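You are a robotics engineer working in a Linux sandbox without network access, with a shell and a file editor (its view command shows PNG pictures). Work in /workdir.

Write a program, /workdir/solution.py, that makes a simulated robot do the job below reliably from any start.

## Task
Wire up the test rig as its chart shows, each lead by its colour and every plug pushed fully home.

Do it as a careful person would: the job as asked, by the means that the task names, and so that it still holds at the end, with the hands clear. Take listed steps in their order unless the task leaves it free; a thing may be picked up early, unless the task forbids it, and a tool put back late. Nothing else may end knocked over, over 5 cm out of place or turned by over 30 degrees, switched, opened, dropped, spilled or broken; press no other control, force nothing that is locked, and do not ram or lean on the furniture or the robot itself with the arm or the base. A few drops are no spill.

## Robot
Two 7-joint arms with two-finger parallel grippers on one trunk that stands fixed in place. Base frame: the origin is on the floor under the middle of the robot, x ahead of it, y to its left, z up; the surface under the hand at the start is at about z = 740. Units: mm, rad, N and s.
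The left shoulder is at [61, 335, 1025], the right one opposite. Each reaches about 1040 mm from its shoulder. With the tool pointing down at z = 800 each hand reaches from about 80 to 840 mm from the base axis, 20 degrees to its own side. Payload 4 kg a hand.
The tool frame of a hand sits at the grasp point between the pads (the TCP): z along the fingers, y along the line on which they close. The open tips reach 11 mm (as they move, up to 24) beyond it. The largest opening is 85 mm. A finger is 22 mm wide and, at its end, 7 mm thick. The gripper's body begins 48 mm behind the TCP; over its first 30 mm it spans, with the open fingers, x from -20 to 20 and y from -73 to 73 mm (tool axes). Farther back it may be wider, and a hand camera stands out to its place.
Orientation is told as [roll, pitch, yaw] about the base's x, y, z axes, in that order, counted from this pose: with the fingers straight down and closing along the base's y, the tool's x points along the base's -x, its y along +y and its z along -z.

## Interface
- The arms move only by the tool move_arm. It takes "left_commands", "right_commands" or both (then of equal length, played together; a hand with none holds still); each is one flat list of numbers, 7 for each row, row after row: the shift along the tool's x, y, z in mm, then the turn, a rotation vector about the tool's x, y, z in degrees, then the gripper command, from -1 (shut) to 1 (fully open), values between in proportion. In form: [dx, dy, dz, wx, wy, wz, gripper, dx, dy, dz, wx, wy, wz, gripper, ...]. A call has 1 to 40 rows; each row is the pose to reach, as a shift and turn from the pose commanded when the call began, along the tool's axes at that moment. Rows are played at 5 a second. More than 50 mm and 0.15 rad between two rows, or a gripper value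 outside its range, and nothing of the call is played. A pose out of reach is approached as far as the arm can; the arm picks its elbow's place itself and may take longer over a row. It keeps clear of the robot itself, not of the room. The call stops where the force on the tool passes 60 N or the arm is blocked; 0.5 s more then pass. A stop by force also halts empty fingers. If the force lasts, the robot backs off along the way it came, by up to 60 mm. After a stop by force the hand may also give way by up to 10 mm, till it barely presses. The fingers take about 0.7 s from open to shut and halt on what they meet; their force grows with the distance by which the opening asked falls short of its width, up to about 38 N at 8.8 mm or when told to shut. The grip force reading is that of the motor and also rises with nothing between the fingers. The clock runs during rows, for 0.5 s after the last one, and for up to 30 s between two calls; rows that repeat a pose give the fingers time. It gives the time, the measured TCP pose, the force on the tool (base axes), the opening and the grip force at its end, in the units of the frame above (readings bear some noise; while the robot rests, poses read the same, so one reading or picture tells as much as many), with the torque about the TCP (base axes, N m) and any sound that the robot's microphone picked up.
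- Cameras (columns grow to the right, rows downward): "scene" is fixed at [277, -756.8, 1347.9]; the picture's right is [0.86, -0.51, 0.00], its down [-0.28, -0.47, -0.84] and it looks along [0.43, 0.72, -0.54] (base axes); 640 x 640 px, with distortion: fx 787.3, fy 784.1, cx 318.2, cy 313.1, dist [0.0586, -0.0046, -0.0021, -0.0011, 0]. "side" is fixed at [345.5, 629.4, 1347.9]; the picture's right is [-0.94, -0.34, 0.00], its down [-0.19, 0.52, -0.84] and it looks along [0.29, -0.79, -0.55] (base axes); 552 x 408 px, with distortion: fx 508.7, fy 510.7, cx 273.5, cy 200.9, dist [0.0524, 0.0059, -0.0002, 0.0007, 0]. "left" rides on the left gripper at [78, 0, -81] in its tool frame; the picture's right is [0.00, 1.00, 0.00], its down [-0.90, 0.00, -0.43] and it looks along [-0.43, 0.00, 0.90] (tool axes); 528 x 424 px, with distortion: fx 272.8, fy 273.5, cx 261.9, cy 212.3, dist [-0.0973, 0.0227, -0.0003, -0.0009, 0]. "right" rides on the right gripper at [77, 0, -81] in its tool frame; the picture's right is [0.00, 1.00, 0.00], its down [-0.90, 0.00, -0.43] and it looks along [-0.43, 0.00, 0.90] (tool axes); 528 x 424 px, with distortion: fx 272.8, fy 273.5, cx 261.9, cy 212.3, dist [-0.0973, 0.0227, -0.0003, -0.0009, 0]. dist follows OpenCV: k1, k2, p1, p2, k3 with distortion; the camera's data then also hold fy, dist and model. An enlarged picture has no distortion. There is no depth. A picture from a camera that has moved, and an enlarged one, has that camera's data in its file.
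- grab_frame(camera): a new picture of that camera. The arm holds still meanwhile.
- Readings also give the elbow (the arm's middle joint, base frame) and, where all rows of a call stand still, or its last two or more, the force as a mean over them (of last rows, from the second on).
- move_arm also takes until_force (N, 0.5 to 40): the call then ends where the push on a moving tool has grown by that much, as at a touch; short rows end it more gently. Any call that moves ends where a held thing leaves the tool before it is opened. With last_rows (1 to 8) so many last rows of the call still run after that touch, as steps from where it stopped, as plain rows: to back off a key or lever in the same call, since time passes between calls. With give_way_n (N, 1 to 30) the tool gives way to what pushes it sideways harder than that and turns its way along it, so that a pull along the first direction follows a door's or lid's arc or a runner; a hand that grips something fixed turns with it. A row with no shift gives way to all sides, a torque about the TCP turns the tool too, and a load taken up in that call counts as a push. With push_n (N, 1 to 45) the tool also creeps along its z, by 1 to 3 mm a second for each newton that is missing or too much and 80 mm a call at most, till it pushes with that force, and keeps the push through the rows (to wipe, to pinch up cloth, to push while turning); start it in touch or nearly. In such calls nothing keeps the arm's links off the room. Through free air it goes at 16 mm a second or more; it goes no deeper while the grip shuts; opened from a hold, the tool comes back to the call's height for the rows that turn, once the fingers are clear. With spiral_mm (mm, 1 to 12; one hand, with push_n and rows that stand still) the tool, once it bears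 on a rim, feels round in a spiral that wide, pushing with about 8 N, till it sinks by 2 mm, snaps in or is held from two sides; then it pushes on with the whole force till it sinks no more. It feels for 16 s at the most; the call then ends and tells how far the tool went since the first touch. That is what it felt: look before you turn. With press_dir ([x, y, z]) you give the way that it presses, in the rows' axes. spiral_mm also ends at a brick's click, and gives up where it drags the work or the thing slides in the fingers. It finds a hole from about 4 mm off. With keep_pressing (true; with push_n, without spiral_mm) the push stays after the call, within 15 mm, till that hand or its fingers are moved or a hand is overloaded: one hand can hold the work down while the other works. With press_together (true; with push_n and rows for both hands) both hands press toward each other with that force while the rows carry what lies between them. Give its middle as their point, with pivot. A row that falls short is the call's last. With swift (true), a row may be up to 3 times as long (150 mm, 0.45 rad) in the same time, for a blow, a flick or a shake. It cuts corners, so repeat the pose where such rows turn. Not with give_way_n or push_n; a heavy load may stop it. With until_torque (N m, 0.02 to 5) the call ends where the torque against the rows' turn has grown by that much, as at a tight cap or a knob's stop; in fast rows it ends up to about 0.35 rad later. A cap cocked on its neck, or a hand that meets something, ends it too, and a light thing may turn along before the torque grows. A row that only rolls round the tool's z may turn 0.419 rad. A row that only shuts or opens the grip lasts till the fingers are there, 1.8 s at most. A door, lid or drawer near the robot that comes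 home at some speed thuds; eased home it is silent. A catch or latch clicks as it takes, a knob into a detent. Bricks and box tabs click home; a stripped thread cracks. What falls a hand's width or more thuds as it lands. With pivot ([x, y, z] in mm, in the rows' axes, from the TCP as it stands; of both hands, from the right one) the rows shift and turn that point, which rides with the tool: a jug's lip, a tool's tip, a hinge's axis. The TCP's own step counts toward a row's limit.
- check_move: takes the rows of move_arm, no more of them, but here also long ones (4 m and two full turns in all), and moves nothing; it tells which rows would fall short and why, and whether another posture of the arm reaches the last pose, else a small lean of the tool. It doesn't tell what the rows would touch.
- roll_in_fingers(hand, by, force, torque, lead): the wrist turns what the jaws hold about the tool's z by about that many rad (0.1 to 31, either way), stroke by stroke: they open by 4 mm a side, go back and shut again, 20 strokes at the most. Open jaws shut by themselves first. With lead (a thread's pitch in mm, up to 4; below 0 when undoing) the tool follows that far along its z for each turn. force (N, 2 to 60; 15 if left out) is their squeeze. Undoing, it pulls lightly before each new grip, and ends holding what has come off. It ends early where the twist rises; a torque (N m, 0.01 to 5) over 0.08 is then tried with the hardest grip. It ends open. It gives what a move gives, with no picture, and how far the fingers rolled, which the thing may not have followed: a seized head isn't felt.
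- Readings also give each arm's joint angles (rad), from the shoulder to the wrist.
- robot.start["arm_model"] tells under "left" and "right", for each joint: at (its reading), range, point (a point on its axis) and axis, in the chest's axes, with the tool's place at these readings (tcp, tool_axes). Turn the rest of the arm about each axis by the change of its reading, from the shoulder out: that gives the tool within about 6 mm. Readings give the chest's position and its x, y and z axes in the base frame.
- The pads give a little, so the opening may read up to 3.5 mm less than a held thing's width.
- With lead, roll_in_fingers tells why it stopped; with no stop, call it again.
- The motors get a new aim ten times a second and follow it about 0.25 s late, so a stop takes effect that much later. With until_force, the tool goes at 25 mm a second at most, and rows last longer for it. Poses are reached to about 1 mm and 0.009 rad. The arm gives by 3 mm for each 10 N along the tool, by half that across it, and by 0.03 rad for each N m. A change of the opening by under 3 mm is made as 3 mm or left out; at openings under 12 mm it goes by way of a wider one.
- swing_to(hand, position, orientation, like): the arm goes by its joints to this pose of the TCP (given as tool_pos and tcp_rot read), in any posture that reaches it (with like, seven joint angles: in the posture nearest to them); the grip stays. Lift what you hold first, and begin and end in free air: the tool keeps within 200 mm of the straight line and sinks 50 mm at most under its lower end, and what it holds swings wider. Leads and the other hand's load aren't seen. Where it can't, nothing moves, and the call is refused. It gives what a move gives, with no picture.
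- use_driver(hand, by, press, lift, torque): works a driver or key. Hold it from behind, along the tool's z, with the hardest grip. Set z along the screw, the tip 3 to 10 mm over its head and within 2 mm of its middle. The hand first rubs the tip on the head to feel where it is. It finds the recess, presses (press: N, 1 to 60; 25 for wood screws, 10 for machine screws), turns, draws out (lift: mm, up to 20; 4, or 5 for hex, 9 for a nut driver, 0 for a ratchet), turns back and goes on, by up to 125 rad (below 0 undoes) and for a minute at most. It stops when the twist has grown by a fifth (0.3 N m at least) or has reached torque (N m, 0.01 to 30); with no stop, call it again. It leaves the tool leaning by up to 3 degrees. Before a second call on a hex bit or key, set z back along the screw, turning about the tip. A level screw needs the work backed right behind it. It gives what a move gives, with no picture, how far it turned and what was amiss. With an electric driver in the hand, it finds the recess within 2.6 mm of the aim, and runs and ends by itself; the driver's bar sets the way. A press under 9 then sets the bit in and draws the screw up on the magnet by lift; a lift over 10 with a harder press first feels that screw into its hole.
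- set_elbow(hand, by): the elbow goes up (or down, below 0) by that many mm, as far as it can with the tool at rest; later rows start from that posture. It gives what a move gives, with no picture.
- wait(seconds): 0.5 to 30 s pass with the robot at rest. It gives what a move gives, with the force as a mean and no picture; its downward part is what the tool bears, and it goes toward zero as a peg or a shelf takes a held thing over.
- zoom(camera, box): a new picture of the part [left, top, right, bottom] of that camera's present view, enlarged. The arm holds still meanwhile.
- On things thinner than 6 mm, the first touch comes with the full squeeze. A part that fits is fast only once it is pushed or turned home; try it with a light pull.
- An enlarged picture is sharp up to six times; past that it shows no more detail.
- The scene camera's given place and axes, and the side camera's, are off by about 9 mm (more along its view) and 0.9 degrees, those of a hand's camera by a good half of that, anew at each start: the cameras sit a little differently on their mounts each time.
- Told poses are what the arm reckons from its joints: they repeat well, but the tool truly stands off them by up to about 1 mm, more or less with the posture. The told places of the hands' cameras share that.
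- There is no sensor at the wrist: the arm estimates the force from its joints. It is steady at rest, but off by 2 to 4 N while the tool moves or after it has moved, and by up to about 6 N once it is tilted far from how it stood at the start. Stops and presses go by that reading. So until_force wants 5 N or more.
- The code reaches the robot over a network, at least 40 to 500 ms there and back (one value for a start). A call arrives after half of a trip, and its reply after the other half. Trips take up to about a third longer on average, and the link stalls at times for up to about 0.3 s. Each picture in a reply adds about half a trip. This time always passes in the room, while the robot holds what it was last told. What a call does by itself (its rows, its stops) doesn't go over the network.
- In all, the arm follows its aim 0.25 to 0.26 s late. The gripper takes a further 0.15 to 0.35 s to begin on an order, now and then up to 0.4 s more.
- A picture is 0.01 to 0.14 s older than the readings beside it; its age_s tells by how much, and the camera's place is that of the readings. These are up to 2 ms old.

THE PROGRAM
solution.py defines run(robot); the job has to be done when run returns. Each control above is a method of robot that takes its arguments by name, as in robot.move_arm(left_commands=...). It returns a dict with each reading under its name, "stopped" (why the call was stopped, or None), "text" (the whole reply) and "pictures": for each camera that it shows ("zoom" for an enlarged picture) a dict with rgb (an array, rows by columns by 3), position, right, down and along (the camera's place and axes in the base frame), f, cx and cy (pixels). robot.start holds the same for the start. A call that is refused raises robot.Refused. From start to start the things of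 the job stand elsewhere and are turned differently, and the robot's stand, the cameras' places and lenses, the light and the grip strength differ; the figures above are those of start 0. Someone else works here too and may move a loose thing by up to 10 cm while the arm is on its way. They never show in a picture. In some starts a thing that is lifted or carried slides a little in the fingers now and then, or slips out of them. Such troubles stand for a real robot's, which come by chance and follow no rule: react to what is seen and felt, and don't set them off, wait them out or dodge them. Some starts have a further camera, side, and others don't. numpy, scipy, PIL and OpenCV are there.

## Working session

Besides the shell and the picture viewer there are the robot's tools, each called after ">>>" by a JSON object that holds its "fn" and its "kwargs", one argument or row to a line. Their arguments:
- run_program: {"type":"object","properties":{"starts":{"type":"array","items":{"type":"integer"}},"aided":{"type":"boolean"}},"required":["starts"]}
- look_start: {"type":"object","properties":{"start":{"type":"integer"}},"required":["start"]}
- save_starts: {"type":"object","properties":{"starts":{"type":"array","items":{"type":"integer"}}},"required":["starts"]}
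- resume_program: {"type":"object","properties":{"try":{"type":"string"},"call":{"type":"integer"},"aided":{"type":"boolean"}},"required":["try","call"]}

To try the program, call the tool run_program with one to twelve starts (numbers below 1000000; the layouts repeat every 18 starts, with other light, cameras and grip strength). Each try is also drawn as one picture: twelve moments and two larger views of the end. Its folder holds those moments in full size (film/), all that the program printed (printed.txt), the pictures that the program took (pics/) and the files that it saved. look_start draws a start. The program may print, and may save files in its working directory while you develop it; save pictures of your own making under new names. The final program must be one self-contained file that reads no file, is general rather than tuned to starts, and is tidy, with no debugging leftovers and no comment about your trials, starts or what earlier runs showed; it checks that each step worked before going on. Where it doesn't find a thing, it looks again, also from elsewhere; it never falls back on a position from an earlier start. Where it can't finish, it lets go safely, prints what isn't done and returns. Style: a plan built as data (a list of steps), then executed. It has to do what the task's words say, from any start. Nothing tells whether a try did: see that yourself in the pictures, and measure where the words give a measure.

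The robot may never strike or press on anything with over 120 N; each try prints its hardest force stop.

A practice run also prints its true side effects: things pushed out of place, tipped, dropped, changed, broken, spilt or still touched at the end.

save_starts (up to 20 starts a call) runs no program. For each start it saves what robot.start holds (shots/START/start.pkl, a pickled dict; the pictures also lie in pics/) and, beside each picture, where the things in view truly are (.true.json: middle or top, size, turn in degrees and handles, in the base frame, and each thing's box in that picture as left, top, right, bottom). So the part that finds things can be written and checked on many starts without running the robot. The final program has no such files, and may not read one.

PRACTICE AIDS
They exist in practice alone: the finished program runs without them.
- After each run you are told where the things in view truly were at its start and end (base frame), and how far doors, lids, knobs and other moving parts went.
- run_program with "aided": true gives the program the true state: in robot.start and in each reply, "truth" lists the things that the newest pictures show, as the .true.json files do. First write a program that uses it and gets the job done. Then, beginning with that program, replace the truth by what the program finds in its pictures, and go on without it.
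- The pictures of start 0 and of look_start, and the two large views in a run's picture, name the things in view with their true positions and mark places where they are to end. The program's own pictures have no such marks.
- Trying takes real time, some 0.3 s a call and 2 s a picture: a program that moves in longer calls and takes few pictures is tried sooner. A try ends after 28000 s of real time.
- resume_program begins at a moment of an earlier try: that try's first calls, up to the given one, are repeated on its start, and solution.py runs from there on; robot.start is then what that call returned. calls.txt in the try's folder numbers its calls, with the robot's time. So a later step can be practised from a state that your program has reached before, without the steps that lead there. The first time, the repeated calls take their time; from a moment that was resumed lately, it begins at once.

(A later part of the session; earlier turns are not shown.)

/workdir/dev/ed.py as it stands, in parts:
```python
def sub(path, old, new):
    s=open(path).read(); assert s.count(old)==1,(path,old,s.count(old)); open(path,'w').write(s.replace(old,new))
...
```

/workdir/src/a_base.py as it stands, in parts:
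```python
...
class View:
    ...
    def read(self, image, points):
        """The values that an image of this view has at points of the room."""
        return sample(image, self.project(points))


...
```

```bash
cd /workdir; cat src/f_poses.py src/h_plan.py src/y_dbg.py
```

```text
# --------------------------------------------------------------------------
# Where the hands go
# --------------------------------------------------------------------------

HUB = np.array([555.0, 0.0, 1010.0])  # where plugs pass from hand to hand, in free air
TRAVEL_Z = 960.0
OPEN = 26.0
STRETCH = (295.0, 700.0)
CROWDED = 60.0  # the cost of a grip whose fingers would land on another cord


def inward(hand, degrees):
    """The yaw that points a hand's fingers toward the other side."""
    return -SIDE[hand] * degrees


def rest_pose(hand):
    return pose(aim(inward(hand, 12), 22), [500, SIDE[hand] * 260, 1020])


def overview_pose(hand, shift=(0, 0, 0)):
    return pose(aim(0, 5), np.add((520, 190, 1040), shift) * [1, SIDE[hand], 1])


def raised(tool):
    return shifted(tool, UP * max(0.0, TRAVEL_Z - tool[2, 3]))


def within_reach(hand, *tools):
    return all(STRETCH[0] < stretch(hand, tool) < STRETCH[1] for tool in tools)


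def grip_on(kind, lean=50.0):
    """The tool's pose in a plug's frame: the pads on its body, clear of its front."""
    return tool_at(aim(0, lean), [0.5, 0.0, 6.5 if kind.flat else 7.5])


def squared(held):
    """A plug's pose in the tool's frame, once the pads have centred it and set it straight."""
    axis, across = unit(held[:3, 2] * [1, 0, 1]), np.array([0.0, 1.0, 0.0])
    return pose(np.stack([np.cross(across, axis), across, axis], 1), held[:3, 3] * [1, 0, 1])


def holds_well(kind, held):
    """Whether the pads have enough of a plug, and leave its front free."""
    tool = inverse(held)
    ahead, _, height = carry(tool, PAD_CORNER)
    lean = np.arctan2(tool[0, 2], -tool[2, 2])
    covered = kind.length - height - (ahead / np.tan(lean) if ahead > 0 else -ahead * np.tan(lean))
    return height > 2.0 and covered > 2.0 and 20 < np.degrees(lean) < 64


class Room:
    """The rig, its wiring and the chart, as points that the hands keep away from."""

    def __init__(self, rig, chart, wired):
        blocks = [(BOARD_X, BOARD_Y, (BOARD_Z, BOARD_Z))] + [zip(c.min(0), c.max(0)) for c in HOUSINGS.values()]
        for names in wired:
            ends = np.array([SOCKETS[name] for name in names])
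            blocks.append(zip(ends.min(0) - [15, 8, 0], ends.max(0) + [15, 8, 90]))
        points = [carry(rig, box(*[np.linspace(low, high, int((high - low) / 8) + 2) for low, high in block]))
                  for block in blocks]
        face = grid(np.arange(-210, 211, 10), np.arange(0, 301, 10)).reshape(-1, 2)
        self.points = np.vstack(points + [carry(chart, on_chart(face))])
        self.trees = {}

    def gap(self, tool, floor=0.0):
        """The room between a hand and all that is higher than a floor."""
        floor = 4 * round(floor / 4)
        if floor not in self.trees:
            self.trees[floor] = cKDTree(self.points[self.points[:, 2] > floor])
        return (self.trees[floor].query(carry(tool, HAND_BALLS[:, :3]))[0] - HAND_BALLS[:, 3]).min()


def cord_grips(line, others, room):
    """Ways to pinch a lying cord, as cost, hand, tool pose and how far that is from the cord's middle.

    Near the bend and clear of all else is best.
    """
    middle, grips = len(line) // 2, []
    outward = unit(2 * line[middle] - line[middle - 40] - line[middle + 40] + 1e-6)
    out = line[middle - 20:middle + 21] @ outward
    bend = middle - 20 + int(round(np.nonzero(out > out.max() - 3)[0].mean()))
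    for index in range(35 + (bend - 35) % 6, len(line) - 35, 6):
        spot, along = line[index] - UP * (CORD_Z - TABLE_Z), unit(line[index + 8] - line[index - 8])
        strangers = np.vstack([others, line[:index - 35], line[index + 35:]])
        for yaw in (heading(along), heading(-along)):
            near = np.abs((strangers - spot) @ turn("z", yaw))
            crowded = ((near[:, 0] < 13) & (near[:, 1] < 21)).sum() > 1
            for lean in (30, 15) if abs(yaw) < 125 and abs(along[2]) < 0.6 else ():
                tool = tool_at(aim(yaw, lean), spot - turn("z", yaw)[:, 0])
                cost = abs(index - bend) + (30 - lean) / 3 + max(0, abs(yaw) - 55) / 2 + CROWDED * crowded
                if room.gap(tool, spot[2] + 5) > 2:
                    grips += [(cost + max(0, inward(hand, yaw) - 45) + max(0, 60 - SIDE[hand] * spot[1]) / 8,
                               hand, tool, abs(index - middle)) for hand in HANDS if within_reach(hand, tool)]
    return sorted(grips, key=lambda grip: grip[0])


def plug_grips(hand, kind, plug, yaw, lean):
    """Tool poses that take a hanging plug from about a heading, each with a cost for how ill it fits the plug."""
    easy = pose(upright(yaw)) @ grip_on(kind, lean)
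    tilt = np.cross(plug[:3, 2], UP)
    tilt = unit(tilt + 1e-9) * np.arccos(np.clip(plug[2, 2], -1, 1))
    if kind.flat:
        faces = [(plug[:3, :3] @ turn("z", side + slack), 1.2 * abs(slack))
                 for side in (0, 180) for slack in (0, -10, 10, -22, 22)]
    else:
        faces = [(upright(yaw + inward(hand, more), plug[:3, 2]), 0.0) for more in (0, 10, 20, -12, -25, -45)]
    for face, misfit in faces:
        for righted in np.radians([0, 10, 20]):
            frame = pose(spin(tilt * min(1.0, righted / np.linalg.norm(tilt + 1e-9))) @ face, plug[:3, 3])
            for more in (0, 6, -6):
                tool = frame @ grip_on(kind, lean + more)
                awkward = 1.5 * max(0.0, angle_between(tool, easy) - 35)
                yield misfit + np.degrees(righted) + abs(more) + awkward, tool


def watch_poses(hand, point, room, other):
    """Poses from which an empty hand sees a point of the rig from low down and from its own side."""
    tools = [tool_seeing(aim(inward(hand, yaw), lean), point, distance, angle)
             for distance in (330, 290, 390) for lean, angle in ((40, 28), (30, 28)) for yaw in (38, 48, 28)]
    return [tool for tool in tools if within_reach(hand, tool) and room.gap(tool) > 20 and hands_gap(tool, other) > 25]


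# --------------------------------------------------------------------------
# The plan: a list of steps, each an action with its arguments
# --------------------------------------------------------------------------

def failures(job, lead):
    return sum(count for step, count in job.failures.items() if lead in step)


def steps_for(job, lead):
    """The steps that are left for a lead."""
    if lead.in_hand() and (lead.afresh or lead.in_the_way or not job.surveyed or failures(job, lead) >= GIVE_UP):
        return [(Job.lay_down, lead)]
    if lead.in_the_way and job.surveyed and job.failures[Job.pick_up, lead] < PATIENCE:
        return [(Job.pick_up, lead), (Job.lay_down, lead)]
    if len(lead.home) == 2 or not job.surveyed or failures(job, lead) >= GIVE_UP:
        return []
    if lead.home and lead.held:
        return [(Job.plug_in, lead, *lead.held)]
    if lead.home and lead.loose:
        return [(Job.unplug, lead, *lead.loose), (Job.plug_in, lead, *lead.loose)]
    if lead.held:
        steps = [(Job.take_second, lead)] * (len(lead.held) < 2)
    elif lead.home or lead.loose:
        steps = [(Job.unplug, lead, max(lead.home | lead.loose)), (Job.take_second, lead)]
    else:
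        steps = [(Job.pick_up, lead)] * (not lead.by_cord) + [(Job.take_first, lead), (Job.take_second, lead)]
    return steps + [(Job.measure_plugs, lead), (Job.plug_in, lead, "right"), (Job.plug_in, lead, "left")]


def make_plan(job):
    """All steps that are left, as far as they can be told now."""
    if job.upset and job.failures[Job.take_stock,] < GIVE_UP:
        return [(Job.take_stock,)]
    plan = []
    for lead in sorted(job.leads, key=lambda lead: not lead.in_hand()):
        steps = steps_for(job, lead)
        if (Job.lay_down, lead) in steps:
            return steps
        plan += steps
    if not job.surveyed:
        plan = [(Job.survey_rig,)] + [(Job.read_wiring,)] * (not job.leads)
    elif not job.leads:
        plan = [(Job.read_wiring,)]
    elif plan or not job.inspected:
        plan += [(Job.inspect,)]
    plan = plan or [(Job.stand_clear,)] * (not job.clear)
    return [step for step in plan if len(step) > 1 or job.failures[step] <= PATIENCE]


def execute(job, plan):
    for job.step in plan:
        action, *arguments = job.step
        action(job, *arguments)


def run(robot):
    job = Job(robot)
    while (plan := make_plan(job)) and sum(job.failures.values()) < 5 * GIVE_UP:
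        try:
            execute(job, plan)
        except (Trouble, robot.Refused, ValueError, IndexError, cv2.error) as trouble:
            print("setback:", trouble)
            job.failures[job.step] += 1
            job.upset = True
            if len(job.step) > 1 and job.retry % PATIENCE == 0:
                job.step[1].afresh = job.step[1].in_hand()
    missing = ["%s lead at %s" % (lead.colour, lead.sockets[hand])
               for lead in job.leads for hand in HANDS if hand not in lead.home]
    if missing or not job.leads:
        print("not done:", ", ".join(missing) or "the rig and its chart were not made out")
    else:
        print("done: all leads are plugged in as the chart shows")
import pickle, functools, traceback
np.set_printoptions(precision=1, suppress=True, linewidth=200)
DBG = dict(n=0, step='', job=None, calls=0)
def _L():
    st = DBG['job'].step
    return st[1] if st and len(st) > 1 else None
def _t(): return DBG['job'].arms.readings['time_s']
def keep(name, v, extra=None):
    pickle.dump(dict(extra=extra, pic=dict(rgb=v.rgb, right=v.told[:3,0], down=v.told[:3,1], along=v.told[:3,2], position=v.told[:3,3], f=v.focal[0], fy=v.focal[1], cx=v.centre[0], cy=v.centre[1], dist=v.dist), hand=v.hand, tools=v.tools, widths=v.widths, white=v.camera.white, seat=v.camera.seat), open(name + '.pkl', 'wb'))
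    return v
def tplugs(a, colour):
    return [(np.array(t['centre']), t['yaw'], t['tilt']) for t in a.readings.get('truth', []) if t['name'] == colour + ' plug']
def notes(a):
    return [l[:260] for l in a.readings.get('text', '').split('\n') if not l.startswith(('left_', 'right_', 'chest', 'time')) and 'joints allow' not in l]
def _view(self, hand, picture, _old=Arms.view):
    v = _old(self, hand, picture); DBG['n'] += 1; job = DBG['job']; c = _L().colour if _L() else ''
    return keep('%03d_%s_%s_%s' % (DBG['n'], c, DBG['step'], hand), v, dict(truth=tplugs(self, c), colour=c, rig=job.rig, chart=job.chart, held=dict(_L().held) if _L() else None, sockets=_L().sockets if _L() else None))
Arms.view = _view
def _note(self, reply, _old=Arms.note):
    r = _old(self, reply); DBG['calls'] += 1
    for h in HANDS:
        q = np.array(self.readings[h + '_joint angles']); R = np.array(self.robot.start['arm_model'][h]['range']); m = np.minimum(q - R[:, 0], R[:, 1] - q); m[1] = min(m[1], q[1]); m[5] = min(m[5], q[5])
        DBG.setdefault('m' + h, []).append((float(round(m.min(), 2)), int(m.argmin()) + 1)); DBG.setdefault('e' + h, []).append(round(self.readings[h + '_elbow'][2]))
    n = [l for l in notes(self) if l and not l.startswith(('stops so far', 'Picture', 'picture'))]
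    if n and (reply.get('stopped') or 'heard' in reply.get('text', '') or 'reach' in reply.get('text', '')): print('      ! c%d' % DBG['calls'], n)
    if DBG.get('press') and DBG['press'] in _L().held:
        job, hand = DBG['job'], DBG['press']; lead = _L(); p = self.tool(hand) @ lead.held[hand]; s = job.seat_of(lead, hand)
        DBG.setdefault('log', []).append(('        tip', (carry(p, lead.kind.tip) - s[:3, 3]).round(2), 'rot', np.degrees(spin_of(p[:3, :3] @ s[:3, :3].T)), 'F', self.force(hand), 'cmd', self.commanded[hand][:3, 3] - self.tool(hand)[:3, 3], self.width(hand)))
    return r
Arms.note = _note
def _init(self, robot, _old=Job.__init__):
    _old(self, robot); DBG['job'] = self
Job.__init__ = _init
def _wrap(name, top):
    old = getattr(Job, name)
    @functools.wraps(old)
    def f(self, *a, **k):
        if top:
            DBG['step'] = name.replace('_', '') + ''.join(x[0].upper() for x in a if isinstance(x, str))
            print('[%.0f s c%d p%d] %s %s %s' % (_t(), DBG['calls'], DBG['n'], name, _L().colour if _L() else '', [x for x in a if isinstance(x, str)]), 'w', self.arms.width('left'), self.arms.width('right'))
        if name == 'press': DBG['press'] = a[1]
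        if name == 'settle': DBG['press'] = a[0]
        try: r = old(self, *a, **k)
        finally: DBG['press'] = None
        if name == 'press':
            log = DBG.pop('log', [])
            for l in (log if not r else [log[max(0, len(log) - 3)], log[-1]]): print(*l)
            print('    pressed', r, len(log))
        if name == 'standing': print('    standing', a[0].colour, a[1], r if r is None else round(r, 1), DBG['agree'])
        if name == 'choose_grip': print('    choice', 'FACE %d' % heading(r[0][:3, 0]) if r[0] is not None else '', 'tool z', r[1][:3, 2] * 100, 'yaw %d' % heading(np.cross(r[1][:3, 1], UP)))
        if top: print('    margins', [(min(DBG.pop('m' + h, [9])), min(DBG.pop('e' + h, [9]))) for h in HANDS])
        if name == 'fit_held' and r is not None:
            t = inverse(r) @ self.arms.tool(a[1]); tr = min(tplugs(self.arms, a[0].colour), key=lambda p: np.linalg.norm(p[0] - r[:3, 3]), default=None)
            print('    held', a[1], 'corner', carry(t, PAD_CORNER), 'lean %.1f' % np.degrees(np.arctan2(t[0, 2], -t[2, 2])), 'agree', DBG['agree'], 'err', tr and carry(r, [0, 0, 5.5]) - tr[0])
        elif name == 'fit_held': print('    held NONE', DBG['agree'])
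        if name == 'survey_rig': print('    rig', self.rig[:3, 3], heading(self.rig[:3, 0]))
        return r
    setattr(Job, name, f)
for _n in dir(Job):
    if _n in ('survey_rig', 'read_wiring', 'pick_up', 'take_first', 'take_second', 'measure_plugs', 'plug_in', 'inspect', 'take_stock', 'stand_clear', 'lay_down', 'unplug', 'push_home', 'relocate_rig', 'drag_clear'): _wrap(_n, True)
    if _n in ('press', 'settle', 'fit_held', 'socket_views', 'standing', 'choose_grip'): _wrap(_n, False)
def fit_plug(*a, _old=fit_plug, **k):
    r = _old(*a, **k); DBG['agree'] = ['%d/%d' % (x.sum(), len(x)) for x in r[1]]; return r
def find_plugs(view, colour, kind, guess, reach, _old=find_plugs):
    r = _old(view, colour, kind, guess, reach); tr = tplugs(DBG['job'].arms, colour); R = turn('z', heading(guess[:3, 0])).T
    print('    p%d plugs' % DBG['n'], [(R @ (p[:3, 3] - guess[:3, 3]), 'tilt', R @ p[:3, 2] * 57, 'yaw %d' % wrap(heading(p[:3, 0]) - heading(guess[:3, 0])), 'err', min((R @ (carry(p, [0, 0, 5.5]) - t[0]) for t in tr), key=np.linalg.norm, default=None)) for p in r], 'true', [R @ (t[0] - guess[:3, 3] - [0, 0, 5.5]) for t in tr] if len(r) < 1 else '')
    return r
def cord_shift(*a, _old=cord_shift):
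    r = _old(*a); print('    cord shift', r, 'at', a[2].mean(0)); return r
def cord_grips(*a, _old=cord_grips):
    r = _old(*a); print('    line', len(a[0]), 'z', a[0][::30, 2].round(), 'grips', [(round(c), h[0], round(heading(-t[:3, 0])), o) for c, h, t, o in r[:3]]); return r
def find_rings(view, rig, reach, names=SOCKETS, least=0.68, _old=find_rings):
    r = _old(view, rig, reach, names, least)
    if len(names) == 1: print('    ring', view.hand, [((p - view.project(carry(rig, SOCKETS[n]))) / view.scale(carry(rig, SOCKETS[n]))) for n, p in r.items()])
    return r
def detours(*a, _old=detours):
    print('    DETOUR'); return _old(*a)
def _spread(self, hand, _old=Arms.spread_elbow):
    n, z, T = DBG['calls'], self.readings[hand + '_elbow'][2], self.tool(hand); _old(self, hand)
    if DBG['calls'] > n: print('    elbow', hand, z, '->', self.readings[hand + '_elbow'][2], (self.tool(hand) - T)[:3, 3], self.joints(hand))
Arms.spread_elbow = _spread
def _grip(self, hand, opening, _old=Arms.grip):
    w = _old(self, hand, opening); print('    grip', hand, opening, '->', w, 'corner', carry(self.tool(hand), PAD_CORNER)); return w
Arms.grip = _grip
def _move(self, *w, _old=Arms.move, **k):
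    try: return _old(self, *w, **k)
    except Trouble as e:
        print('    MOVE', e, traceback.extract_stack()[-2].name, traceback.extract_stack()[-2].lineno, [(h, w[-1][h][:3, 3] - self.tool(h)[:3, 3], round(stretch(h, w[-1][h])), np.array(self.readings[h + '_joint angles'])) for h in w[-1]]); raise
Arms.move = _move

def execute(job, plan, _old=execute):
    try: _old(job, plan)
    except (ValueError, IndexError, cv2.error): traceback.print_exc(file=__import__('sys').stdout); raise
    except Exception as e: DBG.setdefault('setbacks', []).append('%.0fs %s: %s' % (_t(), DBG['step'], str(e)[:90])); raise
def run(robot, _old=run):
    _old(robot)
    print((' ' * 150 + '\n') * 16); print('SETBACKS', len(DBG.get('setbacks', [])), *DBG.get('setbacks', [])[:5], sep='\n  '); print('HOME', [len(l.home) for l in DBG['job'].leads])
```

```bash
cd /workdir; cat src/b_rig.py src/c_chart.py src/d_lead.py
```

```text
# --------------------------------------------------------------------------
# Finding the rig
# --------------------------------------------------------------------------

RING_PITCH = 0.2  # mm for a pixel of a socket's plan view


def find_board(views):
    """A rough pose of the rig from its wooden board, or None."""
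    pitch = 2.0
    plane = grid(np.arange(300, 1000, pitch), np.arange(-480, 480, pitch), [TABLE_Z + RIG_HEIGHT + BOARD_Z])[:, :, 0]
    wood = np.max([view.read(view.likeness(WOOD), plane) for view in views], axis=0) > 0.5
    wood = cv2.morphologyEx(wood.astype(np.uint8), cv2.MORPH_OPEN, disc(2))
    count, labels = cv2.connectedComponents(cv2.morphologyEx(wood, cv2.MORPH_CLOSE, disc(5)))
    size = np.array([np.ptp(BOARD_X), np.ptp(BOARD_Y)])
    found = []
    for label in range(1, count):
        points = plane[labels == label][:, :2]
        if len(points) * pitch ** 2 < 0.2 * size.prod():
            continue
        middle, sides, angle = cv2.minAreaRect(points.astype(np.float32))
        if sides[0] > sides[1]:
            sides, angle = sides[::-1], angle + 90
        found.append((np.abs(sides - size).max(), middle, wrap(angle, 180)))
    if not found or min(found)[0] > 45:
        return None
    _, middle, yaw = min(found)
    board = pose(turn("z", yaw), [*middle, TABLE_Z + RIG_HEIGHT])
    return board @ pose(None, [-np.mean(BOARD_X), -np.mean(BOARD_Y), 0])


def fine_detail(plan):
    return np.clip(plan - cv2.GaussianBlur(plan, (0, 0), 1.0 / RING_PITCH), -0.15, 0.15)


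def ring_template(slot, inside):
    x, y = np.moveaxis(grid(*[np.arange(-40, 41) * RING_PITCH] * 2), -1, 0)
    outside = np.maximum(np.abs(x) - 2.3, np.abs(y) - 5.0) if slot else np.hypot(x, y) - 3.4
    rim = np.exp(-0.5 * (outside / 0.4) ** 2)
    template = fine_detail(0.5 * (rim + inside * (1 - rim) * (outside < 0)).astype(np.float32))
    return template[22:-22, 8:-8] if slot else template[16:-16, 16:-16]


def ring_match(view, rig, name, shifts):
    """How well a socket's light rim fits at each shift of a grid. Seen from low down, its inside gleams."""
    templates = [ring_template(name in SLOTS, inside) for inside in (0.0, 0.7)]
    spans = [(np.arange(n + len(shifts) - 1) - (n + len(shifts) - 2) / 2) * RING_PITCH for n in templates[0].shape]
    plane = carry(rig, grid(*spans, [0])[:, :, 0] + SOCKETS[name])
    patch = fine_detail(np.log(view.read(view.hsv()[..., 2], plane) + 0.03))
    return np.max([cv2.matchTemplate(patch, template, cv2.TM_CCOEFF_NORMED) for template in templates], axis=0)


def peak(scores):
    """The place of the greatest score, in fractions of a cell."""
    cell = np.array(np.unravel_index(scores.argmax(), scores.shape))
    weights = np.maximum(scores - 0.9 * scores.max(), 0)
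    cells = grid(*[np.arange(n) for n in scores.shape])
    weights = weights * (np.linalg.norm(cells - cell, axis=-1) < 6)
    return (cells * weights[..., None]).sum((0, 1)) / weights.sum() if weights.any() else cell


def find_rings(view, rig, reach, names=SOCKETS, least=0.68):
    """The pixels of the sockets' middles, by name; they are sought within reach across the line of sight."""
    names = [name for name in names if view.holds(view.project(carry(rig, SOCKETS[name])), 12)]
    if not names:
        return {}
    sight = unit(carry(inverse(rig), view.eye) - np.mean([SOCKETS[name] for name in names], axis=0))
    half = round(min(reach / sight[2], reach + 8) / RING_PITCH)
    shifts = grid(*[np.arange(-half, half + 1) * RING_PITCH] * 2, [0])[:, :, 0]
    allowed = np.linalg.norm(np.cross(shifts, sight), axis=-1) < reach
    matches = {name: np.maximum(ring_match(view, rig, name, shifts), 0) * allowed for name in names}
    together = sum(cv2.dilate(match ** 2, disc(2.0 / RING_PITCH)) for match in matches.values())
    common = shifts[np.unravel_index(cv2.blur(together, (9, 9)).argmax(), together.shape)]
    near = np.linalg.norm(shifts - common, axis=-1) < 4.0
    return {name: view.project(carry(rig, SOCKETS[name] + np.r_[(peak(match * near) - half) * RING_PITCH, 0]))
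            for name, match in matches.items() if (match * near).max() > least}


def adjust(views, sightings, rig, calibrate):
    """Fit the rig's pose, and if asked both cameras' seats, to the sockets seen.

    Returns the rig, the seats and each sighting's miss in mm.
    """
    def unpack(x):
        seats = {hand: pose(spin(x[6 * k + 3:6 * k + 6] / 100), x[6 * k:6 * k + 3]) for k, hand in enumerate(HANDS)}
        return rig @ pose(turn("z", x[15]), x[12:15]), seats if calibrate else {v.hand: v.camera.seat for v in views}

    def misses(x):
        moved, seats = unpack(x)
        parts = []
        for view, rings in zip(views, sightings):
            if rings:
                points = carry(moved, [SOCKETS[name] for name in rings])
                parts.append((view.project(points, seats[view.hand]) - list(rings.values())) / view.scale(points[0]))
        return np.vstack(parts)

    spread = np.array([5, 5, 5, 0.8, 0.8, 0.8] * 2 + [50, 50, 5, 20])
    x = np.zeros(16)
    for tolerance in (3.0, 0.3):
        x = least_squares(lambda x: np.r_[misses(x).ravel() / tolerance, x / spread], x, loss="soft_l1").x
    return (*unpack(x), np.linalg.norm(misses(x), axis=1))


def fit_rig(views, rig, names, calibrate):
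    """The rig's exact pose, from these sockets. If asked, sets the cameras' seats on the way."""
    for reach in (16.0, 6.0, 3.0):
        sightings = [find_rings(view, rig, reach, names) for view in views]
        good = Counter(view.hand for view, rings in zip(views, sightings) if len(rings) >= min(len(names), 3))
        if (min if calibrate else max)(good[hand] for hand in HANDS) < 2:
            raise Trouble("the cameras see too few sockets")
        rig, seats, misses = adjust(views, sightings, rig, calibrate)
        for view in views:
            view.camera.seat = seats[view.hand]
    if np.median(misses) > 0.6 or len(misses) < 0.3 * len(names) * len(views):
        raise Trouble("the sockets seen do not fit the rig")
    return rig


# --------------------------------------------------------------------------
# Reading the chart
# --------------------------------------------------------------------------

# Places on the chart's face: to the left from its middle, and up from its foot.
CHART_DOTS = {
    "motor A": (-131, 210), "motor B": (-131, 178), "motor C": (-131, 146),
    "controller A": (-29, 210), "controller B": (-29, 178), "controller C": (-29, 146),
    "controller RX": (34, 153), "receiver CH2": (111, 139), "receiver CH1": (145, 139),
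    "servo IN": (162, 224),
}
CHART_KEYS = [(180, 66), (181, 45), (181, 24), (-14, 66), (-14, 45)]
CHART_CORNERS = [(-210, 0), (210, 0), (210, 300), (-210, 300)]
CHART_SLOPE = np.radians(62)


def on_chart(places):
    """Places of the face in the chart's frame, which lies mid-way along its foot."""
    left, up = np.moveaxis(np.array(places, float), -1, 0)
    return np.stack([up * np.cos(CHART_SLOPE), left, up * np.sin(CHART_SLOPE)], -1)


def ink(view):
    """Small coloured marks, without the broad coloured areas."""
    colourful = np.minimum(view.hsv()[..., 1], 0.6) * ramp(view.hsv()[..., 2], 0.3, 0.1)
    size = view.focal[0] / 400
    return cv2.GaussianBlur(cv2.morphologyEx(colourful, cv2.MORPH_TOPHAT, disc(14 * size)), (0, 0), 2 * size)


def find_chart(views, rig):
    marks = on_chart(list(CHART_DOTS.values()) + CHART_KEYS)
    inks = [ink(view) for view in views]
    middle, yaw = carry(rig, [180, 20, -RIG_HEIGHT]), heading(rig[:3, 0])
    for reach, step, swing, notch in ((240, 5, 30, 2), (10, 1, 3, 0.5)):
        feet = middle + grid(np.arange(-reach / 2, reach / 2 + 1, step), np.arange(-reach, reach + 1, step), [0])
        feet, trials = feet.reshape(-1, 3), []
        for angle in yaw + np.arange(-swing, swing + notch, notch):
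            points = feet[:, None] + marks @ turn("z", angle).T
            scores = np.sqrt(sum(view.read(image, points) for view, image in zip(views, inks))).sum(1)
            trials.append((scores.max(), angle, scores.argmax()))
        _, yaw, best = max(trials)
        middle = feet[best]
    return pose(turn("z", yaw), middle)


def read_chart(views, chart):
    """The two sockets of each colour, by the colours of the chart's dots."""
    wiring = {colour: [] for colour in COLOURS}
    patch = grid(*[np.arange(-4, 5)] * 2).reshape(-1, 2)
    for name, place in CHART_DOTS.items():
        points = carry(chart, on_chart(patch + place))
        votes = {colour: sum(view.read(view.likeness((hue, 1.3 * spread, 0.25)), points).mean() for view in views)
                 for colour, (hue, spread, _) in COLOURS.items()}
        if max(votes.values()) < 0.25:
            raise Trouble("the chart's dot for %s can't be made out" % name)
        wiring[max(votes, key=votes.get)].append(name)
    if any(len(ends) != 2 or (ends[0] in SLOTS) != (ends[1] in SLOTS) for ends in wiring.values()):
        raise Trouble("the chart's colours do not pair up")
    return wiring


# --------------------------------------------------------------------------
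# Finding a lead that lies on the table
# --------------------------------------------------------------------------

LEAD_LENGTH = 268.0  # of its coloured part
CORD_Z = TABLE_Z + 2.0


def box(xs, ys, zs):
    return grid(xs, ys, zs).reshape(-1, 3)


HOUSINGS = {
    "motor": box((-58, 52), (-120, -59), (BOARD_Z, 31)),
    "controller": box((-42, 42), (-14, 68), (BOARD_Z, 7)),
    "receiver": box((-66, -22), (104, 169), (BOARD_Z, -15)),
    "servo": box((22, 54), (110, 182), (BOARD_Z, 22)),
}


def on_board(rig, points):
    x, y, _ = carry(inverse(rig), points).T
    return (BOARD_X[0] < x) & (x < BOARD_X[1]) & (BOARD_Y[0] < y) & (y < BOARD_Y[1])


def blank(image, view, points):
    """Clear an image where a convex thing stands in the view."""
    if ((points - view.eye) @ view.frame[:3, 2]).min() > 20:
        cv2.fillConvexPoly(image, cv2.convexHull(np.clip(view.project(points), -9999, 9999).astype(np.int32)), 0)


def cord_likeness(view, colour):
    """Likeness to a colour that also takes in cords which blur has made pale."""
    if ("cord", colour) not in view.cache:
        if "against" not in view.cache:
            ground = cv2.medianBlur(view.rgb, 2 * int(view.focal[0] / 22) + 1).astype(np.float32) + 1
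            smooth = cv2.GaussianBlur(view.rgb.astype(np.float32), (0, 0), 0.8) + 1
            tint = cv2.cvtColor(ground / view.camera.white, cv2.COLOR_RGB2HSV)
            pale = (tint[..., 1] < 0.25) & (tint[..., 2] > 0.35)
            view.cache["against"] = cv2.split(cv2.cvtColor(smooth / ground, cv2.COLOR_RGB2HSV)), pale
        (h, s, v), pale = view.cache["against"]
        hue, spread, least = COLOURS[colour]
        faint = (np.abs(wrap(h - hue)) < 1.4 * spread) * ramp(s, 0.5 * least, 0.07) * (v > 0.4) * pale
        view.cache["cord", colour] = np.maximum(faint, view.likeness(COLOURS[colour])).astype(np.float32)
    return view.cache["cord", colour].copy()


def longest_path(mask, strength):
    """The cells along the middle of a thin shape, from end to end."""
    cells = np.argwhere(mask)
    pairs = cKDTree(cells).query_pairs(1.5, output_type="ndarray")
    steps = np.linalg.norm(cells[pairs[:, 0]] - cells[pairs[:, 1]], axis=1)
    toll = 1 / (0.15 + strength[mask][pairs].mean(1)) ** 2
    plain, weighted = (coo_matrix((costs, pairs.T), (len(cells),) * 2).tocsr() for costs in (steps, steps * toll))
    first = dijkstra(plain, False, 0).argmax()
    path = [dijkstra(plain, False, first).argmax()]
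    before = dijkstra(weighted, False, first, return_predecessors=True)[1]
    while path[-1] != first:
        path.append(before[path[-1]])
    return cells[path]


def evenly(line):
    """A line with a point at every millimetre."""
    run = np.r_[0, np.cumsum(np.linalg.norm(np.diff(line, axis=0), axis=1))]
    return np.stack([np.interp(np.arange(0, run[-1] + 1e-6), run, column) for column in line.T], 1)


def blurred_cord(view, colour, near):
    return cv2.GaussianBlur(cord_likeness(view, colour), (0, 0), 1.2 * view.scale(near))


def cord_shift(view, colour, points):
    """The small shift that lays points of a cord onto it in a new view, or None if there is none."""
    image = blurred_cord(view, colour, points[0])
    points = points[view.holds(view.project(points), 20)]
    shifts = box(np.arange(-8, 8.1, 0.5), np.arange(-8, 8.1, 0.5), [0])
    scores = view.read(image, shifts[:, None] + points).sum(1) / max(len(points), 30)
    best = (scores - 0.004 * np.linalg.norm(shifts, axis=1)).argmax()
    return shifts[best] if scores[best] > 0.45 else None


def true_line(line, eye, views, colour):
    """A line that was traced on the table's plane, each point raised along its ray to where other views show it."""
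    heights, rays = np.arange(0.0, 90.0, 1.5), eye - line
    points = line[:, None] + rays[:, None] * (heights / rays[:, 2:])[..., None]
    costs = 0.004 * heights - sum(view.read(blurred_cord(view, colour, line[0]), points) for view in views)
    climbs, totals = 0.25 * np.abs(heights[:, None] - heights) ** 1.5, [costs[0]]
    for cost in costs[1:]:
        totals.append(cost + (totals[-1] + climbs).min(1))
    levels = [totals[-1].argmin()]
    for total in totals[-2::-1]:
        levels.append((total + climbs[levels[-1]]).argmin())
    return evenly(gaussian_filter1d(points[np.arange(len(line)), levels[::-1]], 3, 0, mode="nearest"))


class TableMap:
    """The leads' colours as seen from above, a cell for each millimetre."""

    def __init__(self, views, rig, chart, middle, reach):
        self.views, self.rig, self.chart = views, rig, chart
        spans = [np.arange(-half, half) + centre for centre, half in zip(middle, reach)]
        self.plane = grid(*spans, [CORD_Z])[:, :, 0]
        self.pixels = [view.project(self.plane) for view in views]

    def colour(self, colour):
        layers = []
        for view, pixels in zip(self.views, self.pixels):
            image = cord_likeness(view, colour)
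            blank(image, view, carry(self.chart, on_chart(CHART_CORNERS)))
            if colour in ("blue", "purple"):
                blank(image, view, carry(self.rig, HOUSINGS["receiver"]))
            if colour == "blue":
                blank(image, view, carry(self.rig, HOUSINGS["motor"]))
            layers.append(sample(image, pixels))
        return np.max(layers, axis=0)

    def hints(self, colour):
        """Places where plugs and cord of this colour gather, the likeliest first."""
        strength = self.colour(colour)
        strength = np.maximum(strength - cv2.dilate(cv2.morphologyEx(strength, cv2.MORPH_OPEN, disc(9)), disc(5)), 0)
        strength = cv2.morphologyEx(strength, cv2.MORPH_OPEN, disc(1)) ** 2
        mass, places = cv2.blur(strength, (120, 120)) * 120 ** 2, []
        while mass.max() > 60 and len(places) < 3:
            cell = np.unravel_index(mass.argmax(), mass.shape)
            near = np.linalg.norm(self.plane - self.plane[cell], axis=-1)
            weights = strength * (near < 90)
            places.append((self.plane * weights[..., None]).sum((0, 1)) / weights.sum())
            mass[near < 150] = 0
        return places

    def trace(self, colour):
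        """The line of the thin shape of this colour that is most like a lead, or None."""
        strength = self.colour(colour)
        seen = (strength > 0.5).astype(np.uint8)
        count, labels, stats, _ = cv2.connectedComponentsWithStats(seen)
        seen = seen * (stats[labels, cv2.CC_STAT_AREA] >= 14).astype(np.uint8)
        count, labels, stats, _ = cv2.connectedComponentsWithStats(cv2.dilate(seen, disc(6)))
        strength, lines = cv2.GaussianBlur(strength, (0, 0), 2.0), []
        for label in 1 + np.argsort(-stats[1:, cv2.CC_STAT_AREA])[:6]:
            shape = labels == label
            line = evenly(gaussian_filter1d(self.plane[tuple(longest_path(shape, strength).T)], 3, 0, mode="nearest"))
            if len(line) > 50 and 1.0 < seen[shape].sum() / len(line) < 11.0:
                lines.append(line[6:-6])
        return min(lines, key=lambda line: abs(len(line) - LEAD_LENGTH), default=None)

    def clear_spot(self, wanted):
        """The place near a wanted one that has the most bare table around it."""
        bare = np.max([sample(ramp(-view.hsv()[..., 1], -0.25, 0.05) * ramp(view.hsv()[..., 2], 0.45, 0.1), pixels)
                       for view, pixels in zip(self.views, self.pixels)], axis=0) > 0.5
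        bare &= np.max([self.colour(colour) for colour in COLOURS], axis=0) < 0.5
        room = np.minimum(cv2.distanceTransform(bare.astype(np.uint8), cv2.DIST_L2, 3), 90)
        worth = room - 0.35 * np.linalg.norm((self.plane - wanted) * [2, 1, 0], axis=-1)
        return self.plane[np.unravel_index(worth.argmax(), worth.shape)]

    def points(self, colour):
        seen = (self.colour(colour) > 0.5).astype(np.uint8)
        return self.plane[cv2.morphologyEx(seen, cv2.MORPH_OPEN, np.ones((2, 2))) > 0][::3]
```

```bash
cd /workdir; cat src/e_plug.py; cat dev/build.sh dev/ed.py dev/mp.py
```

```text
# --------------------------------------------------------------------------
# Finding and measuring a plug
# --------------------------------------------------------------------------

def solid(halves, corner, low, high, chamfer):
    """Corner points of a bar with a rounded outline and chamfered ends."""
    angles = np.radians(np.arange(5, 360, 10))
    ring = np.c_[np.cos(angles), np.sin(angles)]
    core = np.sign(ring) * np.subtract(halves, corner)
    levels = ((chamfer, low), (0, low + chamfer), (0, high - chamfer), (chamfer, high))
    return np.vstack([np.c_[core + ring * (corner - cut), np.full(len(ring), z)] for cut, z in levels])


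class Kind:
    """A kind of plug. Its frame lies in the body's front, z toward the cord, y across the width."""

    def __init__(self, flat, halves, corner, length, nose_halves, nose, cord, pinched):
        self.flat, self.width, self.length, self.nose, self.cord = flat, 2 * halves[1], length, nose, cord
        self.halves, self.pinched = halves, pinched
        self.tip = np.array([0.0, 0.0, -nose])
        self.body = solid(halves, corner, 0.0, length, 0.5)
        self.pin = solid(nose_halves, min(nose_halves), -nose, 0.5, 0.3)


ROUND = Kind(False, (5.15, 5.15), 5.15, 23.5, (2.4, 2.4), 13.0, 2.5, 3.5)
FLAT = Kind(True, (3.5, 5.5), 0.8, 19.8, (1.5, 4.0), 8.5, 1.5, 1.0)


def upright(yaw, axis=UP):
    """A plug's rotation: z along an axis, x as near to a heading as that allows."""
    y = unit(np.cross(axis, turn("z", yaw)[:, 0]))
    return np.stack([np.cross(y, unit(axis)), y, unit(axis)], 1)


def hidden(view, points, margin=0.8):
    """Which points a finger of either hand hides."""
    result = np.zeros(points.shape[:-1], bool)
    for hand, tool in view.tools.items():
        gap, back = view.widths[hand] / 2, inverse(tool)
        eye = carry(back, view.eye)
        rays = carry(back, points) - eye + 1e-9
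        for low, high in (((-11, gap, -48), (11, gap + 7.5, 24)), ((-8, gap + 7, -48), (8, gap + 16, 13))):
            for side in ([1, 1, 1], [1, -1, 1]):
                first = (np.subtract(low, margin) * side - eye) / rays
                second = (np.add(high, margin) * side - eye) / rays
                enter, leave = np.minimum(first, second).max(-1), np.maximum(first, second).min(-1)
                result |= (enter < leave) & (enter < 1) & (leave > 0)
    return result


def plug_scores(view, colour, kind, places, axis, half):
    """From 0 to 1, how much a view looks like a plug's body at each place."""
    middle = places.mean(0)
    sight = unit(middle - view.eye)
    across = unit(np.cross(axis, sight))
    bulge = 0.7 * half * min(abs(sight @ axis) / np.linalg.norm(np.cross(axis, sight)), 2.0)
    image = cv2.GaussianBlur(view.likeness(COLOURS[colour]), (0, 0), 0.9 * view.scale(middle))

    def mean(sides, heights):
        spots = grid(sides, heights).reshape(-1, 2) @ np.array([across, axis])
        return view.read(image, places[:, None] + spots).mean(1)

    along = np.linspace(2.0 - bulge, kind.length - 2.0 + bulge, 4)
    inside = mean([-0.7 * half], along) * mean([0.7 * half], along)
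    beside = mean([-half - 1.8, half + 1.8], along)
    ends = mean([-0.75 * half, 0.75 * half], [-2 - bulge, kind.length + 2.5 + bulge])
    return inside * (1 - 0.6 * beside) * (1 - 0.8 * ends)


def search_plugs(view, colour, kind, guess, reach):
    """Rough poses of the plugs that stand about as guessed, within reach of it across the line of sight."""
    sight = unit(guess[:3, 3] - view.eye)
    across = unit(np.cross(guess[:3, 2], sight))
    span = np.arange(-reach, reach + 1, 1.5 if reach < 80 else 2.0)
    ahead = guess[:3, 3] - view.eye + grid(span, span).reshape(-1, 2) @ np.array([across, np.cross(sight, across)])
    ahead = ahead[view.holds(view.project(view.eye + ahead))]
    trials = [(view.eye + ahead * factor, spin(np.radians(angle) * sight) @ guess[:3, 2], half)
              for factor in (0.82, 1.0, 1.2) + (1.45,) * (reach > 40)
              for angle in (0, -14, 14) + (-32, 32, -52, 52) * (reach > 80) for half in set(kind.halves)]
    scores = np.array([plug_scores(view, colour, kind, *trial) for trial in trials])
    found = []
    while scores.max() > 0.3 and len(found) < 3:
        trial, best = np.unravel_index(scores.argmax(), scores.shape)
        places, axis, _ = trials[trial]
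        found.append(pose(upright(heading(guess[:3, 0]), axis), places[best]))
        gaps = ahead - ahead[best]
        scores[:, (np.abs(gaps @ across) < 9) & (np.linalg.norm(gaps, axis=1) < 20)] = 0
    return found


def outline(view, plug, shape, count):
    """Points of a solid's outline in the plug's frame, their pixels and outward normals."""
    corners = view.project(carry(plug, shape))
    order = cv2.convexHull(corners.astype(np.float32), returnPoints=False)[:, 0]
    order = np.r_[order, order[0]]
    run = np.r_[0, np.cumsum(np.linalg.norm(np.diff(corners[order], axis=0), axis=1))]
    stops = np.linspace(0, run[-1], count, endpoint=False)
    points = np.stack([np.interp(stops, run, column) for column in shape[order].T], 1)
    pixels = view.project(carry(plug, points))
    normals = unit((np.roll(pixels, -1, 0) - np.roll(pixels, 1, 0))[:, ::-1] * [1, -1] + 1e-9)
    return points, pixels, normals * np.sign(((pixels - pixels.mean(0)) * normals).sum())


def edges_near(view, likeness, pixels, normals, scale, reach):
    """The pixels where a colour ends, sought along the normals, and their worth from 0 to 1."""
    steps = np.linspace(-reach, reach, 41)

    def profile(image, shift):
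        return sample(image, pixels[:, None] + normals[:, None] * ((steps + shift) * scale)[:, None])

    near, far = max(reach / 20, 1.0 / scale), max(0.5, 2.5 / scale, reach / 4)
    change = np.linalg.norm(profile(view.tone(), near) - profile(view.tone(), -near), axis=-1)
    worth = profile(likeness, -far) * (1 - 0.7 * profile(likeness, far))
    best = (np.sqrt(change) * worth * np.exp(-0.5 * (steps / reach) ** 2)).argmax(1)
    weights = (change ** 2 + 1e-9) * (np.abs(steps - steps[best, None]) <= 1.5 * near)
    offsets = scale * (weights * steps).sum(1) / weights.sum(1)
    return pixels + normals * offsets[:, None], (worth * ramp(change, 0.03, 0.02))[np.arange(len(best)), best]


def plug_edges(view, colour, kind, plug, reach):
    """For the points of a plug's outline that are in sight: the edges found, their normals and worth."""
    scale = view.scale(plug[:3, 3])
    body, pin = outline(view, plug, kind.body, 90), outline(view, plug, kind.pin, 40)
    root = view.project(carry(plug, box([0], [0], kind.length + np.arange(0, 10))))
    off_cord = np.linalg.norm(body[1][:, None] - root, axis=-1).min(1) > (kind.cord + 1.0) * scale
    off_body = ((pin[1][:, None] - body[1]) * body[2]).sum(-1).max(1) > 1.5 * scale
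    metal = 1 - ramp(view.hsv()[..., 2], 0.4, 0.1) if kind.flat else view.likeness(BRASS)
    parts = []
    for (points, pixels, normals), likeness, free in ((body, view.likeness(COLOURS[colour]), off_cord),
                                                      (pin, metal, off_body & (reach <= 2))):
        edges, worth = edges_near(view, likeness, pixels, normals, scale, reach)
        keep = free & view.holds(pixels, 3) & ~hidden(view, carry(plug, points))
        parts.append((points[keep], edges[keep], normals[keep], worth[keep]))
    return [np.concatenate(column) for column in zip(*parts)]


def fit_plug(views, colour, kind, plug, prior=None):
    """Fit a plug's pose to its outline. Returns it, and for each view how well each point in sight agrees.

    A prior gives further misses for a pose, in units of their spread.
    """
    for reach in (4.0, 4.0, 3.0, 2.0, 1.2, 0.8):
        found = [plug_edges(view, colour, kind, plug, reach) for view in views]

        def moved(x):
            return plug @ pose(spin(x[3:] / 20), x[:3])

        def misses(trial):
            return [((view.project(carry(trial, points)) - edges) * normals).sum(1) / view.scale(plug[:3, 3])
                    for view, (points, edges, normals, _) in zip(views, found)]

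        def costs(x):
            trial = moved(x)
            off = np.concatenate(misses(trial))
            off = np.concatenate([part[3] for part in found]) * off / (1 + (off / (0.2 * reach)) ** 2) ** 0.3
            return np.r_[off / 0.25, x / 12, prior(trial) if prior else []]

        plug = moved(least_squares(costs, np.zeros(6), method="lm", max_nfev=50).x)
    return plug, [ramp(part[3], 0.2, 0.1) * np.exp(-(miss / 0.3) ** 2) for miss, part in zip(misses(plug), found)]


def near_to(expected, shifts, degrees):
    """A prior: the spreads of a plug's shifts and turns from an expected pose, in that pose's axes."""
    back = inverse(expected)

    def prior(plug):
        gap = back @ plug
        return np.r_[gap[:3, 3] / shifts, np.degrees(spin_of(gap[:3, :3])) / degrees]
    return prior


def find_plugs(view, colour, kind, guess, reach):
    """The poses of the plugs that one view shows near a guess; their size tells how far off they are."""
    starts = [rough @ pose(turn("z", twist)) for rough in search_plugs(view, colour, kind, guess, reach)
              for twist in ((-20, 20, -68, 68) if kind.flat else (0,))]
    fits = [fit_plug([view], colour, kind, start, near_to(start, 40.0, (15.0, 10.0, 20.0))) for start in starts]
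    plugs = []
    for plug, (agree,) in sorted(fits, key=lambda fit: -fit[1][0].sum()):
        sight = unit(plug[:3, 3] - view.eye)
        if agree.sum() > 50 and all(np.linalg.norm(np.cross(sight, other[:3, 3] - view.eye)) > 7 for other in plugs):
            plugs.append(plug)
    return plugs


#!/bin/sh
cd /workdir/src; cat [a-x]_*.py "$@" > ../solution.py
def sub(path, old, new):
    s=open(path).read(); assert s.count(old)==1,(path,old,s.count(old)); open(path,'w').write(s.replace(old,new))
def cut(path, start, end, new):
    s=open(path).read(); a=s.index(start); b=s.index(end,a) if end else len(s); open(path,'w').write(s[:a]+new+s[b:])
A,B,C,D,E,F,G,H,Y=['/workdir/src/'+n+'.py' for n in 'a_base b_rig c_chart d_lead e_plug f_poses g_job h_plan y_dbg'.split()]
import sys,pickle,cv2,numpy as np,os
cols=int(sys.argv[1]); sz=int(sys.argv[2]); ims=[]
for f in sys.argv[3:]:
    im=pickle.load(open(f,'rb'))['pic']['rgb'][:,:,::-1] if f.endswith('pkl') else cv2.imread(f)
    im=cv2.resize(im,(sz,int(sz*424/528)),interpolation=cv2.INTER_AREA); im=(255*(im/255.)**.8).astype(np.uint8)
    cv2.putText(im,os.path.basename(f)[:-4],(4,14),0,0.45,(0,255,0),1); ims.append(im)
while len(ims)%cols: ims.append(ims[0]*0)
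cv2.imwrite('/workdir/tmp/m.png',np.vstack([np.hstack(ims[i:i+cols]) for i in range(0,len(ims),cols)]))
```

```bash
cd /workdir; python3 - <<'E'
exec(open('/workdir/dev/ed.py').read())
sub(F,"(near[:, 0] < 13) & (near[:, 1] < 21)","(near[:, 0] < 17) & (near[:, 1] < 24)")
E
dev/build.sh y_dbg.py; python3 -c "import solution"
```

```text
(no output)
```

>>> {"fn": "run_program", "kwargs": {
  "starts": [0,1,2,3,5,7,12,13,14,16],
  "aided": true
}}

```text
start 0: the program ran to its end; ended at 461 s after 433 calls; force stops 0; side effects: none; picture: runs/016_start0/film.png
truly, at the start (base frame, mm): blue lead middle [808.0, -359.0, 743.0]; blue plug middle [824.0, -283.0, 745.0], turned -27.0 degrees; blue plug middle [862.0, -302.0, 745.0], turned -27.0 degrees; yellow lead middle [668.0, -389.0, 743.0]; yellow plug middle [677.0, -311.0, 745.0], turned -22.0 degrees; yellow plug middle [716.0, -326.0, 745.0], turned -22.0 degrees; orange lead middle [471.0, -233.0, 743.0]; orange plug middle [481.0, -156.0, 745.0], turned -23.0 degrees; orange plug middle [519.0, -172.0, 745.0], turned -23.0 degrees; green lead middle [711.0, 235.0, 742.0]; green plug middle [672.0, 171.0, 743.0], turned -14.0 degrees; green plug middle [713.0, 161.0, 743.0], turned -14.0 degrees; purple lead middle [468.0, 144.0, 742.0]; purple plug middle [488.0, 73.0, 743.0], turned 32.0 degrees; purple plug middle [523.0, 95.0, 743.0], turned 32.0 degrees
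truly, at the end (base frame, mm): blue lead middle [694.0, -131.0, 880.0]; blue plug middle [693.0, -184.0, 823.0], turned 19.0 degrees; blue plug middle [693.0, -95.0, 794.0], turned 61.0 degrees; yellow lead middle [667.0, -131.0, 880.0]; yellow plug middle [665.0, -183.0, 824.0], turned 9.0 degrees; yellow plug middle [665.0, -95.0, 794.0], turned 59.0 degrees; orange lead middle [639.0, -131.0, 880.0]; orange plug middle [637.0, -184.0, 823.0], turned 1.0 degrees; orange plug middle [637.0, -95.0, 793.0], turned 52.0 degrees; green lead middle [670.0, 42.0, 854.0]; green plug middle [705.0, 72.0, 808.0], turned -89.0 degrees; green plug middle [630.0, 56.0, 778.0], turned -90.0 degrees; purple lead middle [657.0, 7.0, 848.0]; purple plug middle [630.0, 27.0, 778.0], turned -90.0 degrees; purple plug middle [643.0, -41.0, 794.0], turned -91.0 degrees; motor heatsink middle [560.0, 450.0, 749.0], turned -90.0 degrees
one: all leads are plugged in as the chart shows
                                                                                                                                                      
                                                                                                                                                      
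                                                                                                                                                      
                                                                                                                                                      
                                                                                                                                                      
                                                                                                                                                      
                                                                                                                                                      
                                                                                                                                                      
                                                                                                                                                      
                                                                                                                                                      
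                                                                                                                                                      
                                                                                                                                                      
                                                                                                                                                      
                                                                                                                                                      
                                                                                                                                                      
                                                                                                                                                      

SETBACKS
  0
HOME [2, 2, 2, 2, 2]

start 1: the program ran to its end; ended at 576 s after 530 calls; force stops 0; side effects: none; picture: runs/016_start1/film.png
truly, at the start (base frame, mm): blue lead middle [829.0, -321.0, 743.0]; blue plug middle [787.0, -255.0, 745.0], turned 17.0 degrees; blue plug middle [827.0, -243.0, 745.0], turned 17.0 degrees; yellow lead middle [716.0, -294.0, 743.0]; yellow plug middle [689.0, -220.0, 745.0], turned 5.0 degrees; yellow plug middle [731.0, -217.0, 745.0], turned 5.0 degrees; orange lead middle [598.0, -225.0, 743.0]; orange plug middle [572.0, -151.0, 745.0], turned 4.0 degrees; orange plug middle [614.0, -148.0, 745.0], turned 4.0 degrees; green lead middle [720.0, 282.0, 742.0]; green plug middle [723.0, 208.0, 743.0], turned 20.0 degrees; green plug middle [763.0, 222.0, 743.0], turned 20.0 degrees; purple lead middle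 [526.0, 162.0, 742.0]; purple plug middle [535.0, 89.0, 743.0], turned 23.0 degrees; purple plug middle [574.0, 105.0, 743.0], turned 23.0 degrees
truly, at the end (base frame, mm): blue lead middle [744.0, -81.0, 880.0]; blue plug middle [743.0, -134.0, 824.0], turned 20.0 degrees; blue plug middle [743.0, -45.0, 793.0], turned 59.0 degrees; yellow lead middle [718.0, -82.0, 880.0]; yellow plug middle [715.0, -134.0, 823.0], turned 16.0 degrees; yellow plug middle [715.0, -45.0, 794.0], turned 56.0 degrees; orange lead middle [688.0, -81.0, 880.0]; orange plug middle [687.0, -133.0, 824.0], turned 9.0 degrees; orange plug middle [687.0, -45.0, 793.0], turned 60.0 degrees; green lead middle [721.0, 78.0, 841.0]; green plug middle [680.0, 106.0, 778.0], turned 90.0 degrees; green plug middle [755.0, 122.0, 808.0], turned 90.0 degrees; purple lead middle [714.0, 58.0, 843.0]; purple plug middle [680.0, 76.0, 778.0], turned -89.0 degrees; purple plug middle [693.0, 9.0, 794.0], turned -90.0 degrees; motor heatsink middle [610.0, 500.0, 749.0], turned -90.0 degrees
                                                                                         
                                                                                                                                                      
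                                                                                                                                                      
                                                                                                                                                      
                                                                                                                                                      
                                                                                                                                                      
                                                                                                                                                      
                                                                                                                                                      
                                                                                                                                                      
                                                                                                                                                      
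                                                                                                                                                      
                                                                                                                                                      
                                                                                                                                                      
                                                                                                                                                      
                                                                                                                                                      

SETBACKS
  3
  278s pickup: stopped in row 3 (left hand): the held thing left the tool; the commanded pose is now the 
  404s takefirst: stopped in row 8 (left hand): the held thing left the tool; the commanded pose is now the 
  471s pickup: the green lead is not in sight
HOME [2, 2, 2, 2, 2]

start 2: the program ran to its end; ended at 520 s after 422 calls; force stops 0; side effects: none; picture: runs/016_start2/film.png
truly, at the start (base frame, mm): blue lead middle [874.0, -287.0, 743.0]; blue plug middle [854.0, -212.0, 745.0], turned 0.0 degrees; blue plug middle [896.0, -212.0, 745.0], turned 0.0 degrees; yellow lead middle [649.0, -353.0, 743.0]; yellow plug middle [632.0, -276.0, 745.0], turned -3.0 degrees; yellow plug middle [674.0, -278.0, 745.0], turned -2.0 degrees; orange lead middle [522.0, -208.0, 743.0]; orange plug middle [504.0, -132.0, 745.0], turned -2.0 degrees; orange plug middle [546.0, -134.0, 745.0], turned -2.0 degrees; green lead middle [714.0, 264.0, 742.0]; green plug middle [697.0, 191.0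, 743.0], turned 3.0 degrees; green plug middle [739.0, 194.0, 743.0], turned 3.0 degrees; purple lead middle [524.0, 163.0, 742.0]; purple plug middle [465.0, 118.0, 743.0], turned -37.0 degrees; purple plug middle [498.0, 93.0, 743.0], turned -37.0 degrees
truly, at the end (base frame, mm): blue lead middle [694.0, -81.0, 880.0]; blue plug middle [693.0, -134.0, 824.0], turned 18.0 degrees; blue plug middle [693.0, -45.0, 794.0], turned 56.0 degrees; yellow lead middle [665.0, -82.0, 880.0]; yellow plug middle [665.0, -134.0, 824.0], turned 10.0 degrees; yellow plug middle [665.0, -45.0, 793.0], turned 56.0 degrees; orange lead middle [637.0, -81.0, 880.0]; orange plug middle [637.0, -134.0, 823.0], turned 9.0 degrees; orange plug middle [637.0, -45.0, 793.0], turned 60.0 degrees; green lead middle [674.0, 92.0, 853.0]; green plug middle [705.0, 122.0, 808.0], turned -89.0 degrees; green plug middle [630.0, 106.0, 778.0], turned -91.0 degrees; purple lead middle [657.0, 56.0, 848.0]; purple plug middle [630.0, 76.0, 778.0], turned -91.0 degrees; purple plug middle [643.0, 9.0, 794.0], turned -90.0 degrees; motor heatsink middle [560.0, 500.0, 749.0], turned -90.0 degrees
one: all leads are plugged in as the chart shows
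                                                                                                                                                      
                                                                                                                                                      
                                                                                                                                                      
                                                                                                                                                      
                                                                                                                                                      
                                                                                                                                                      
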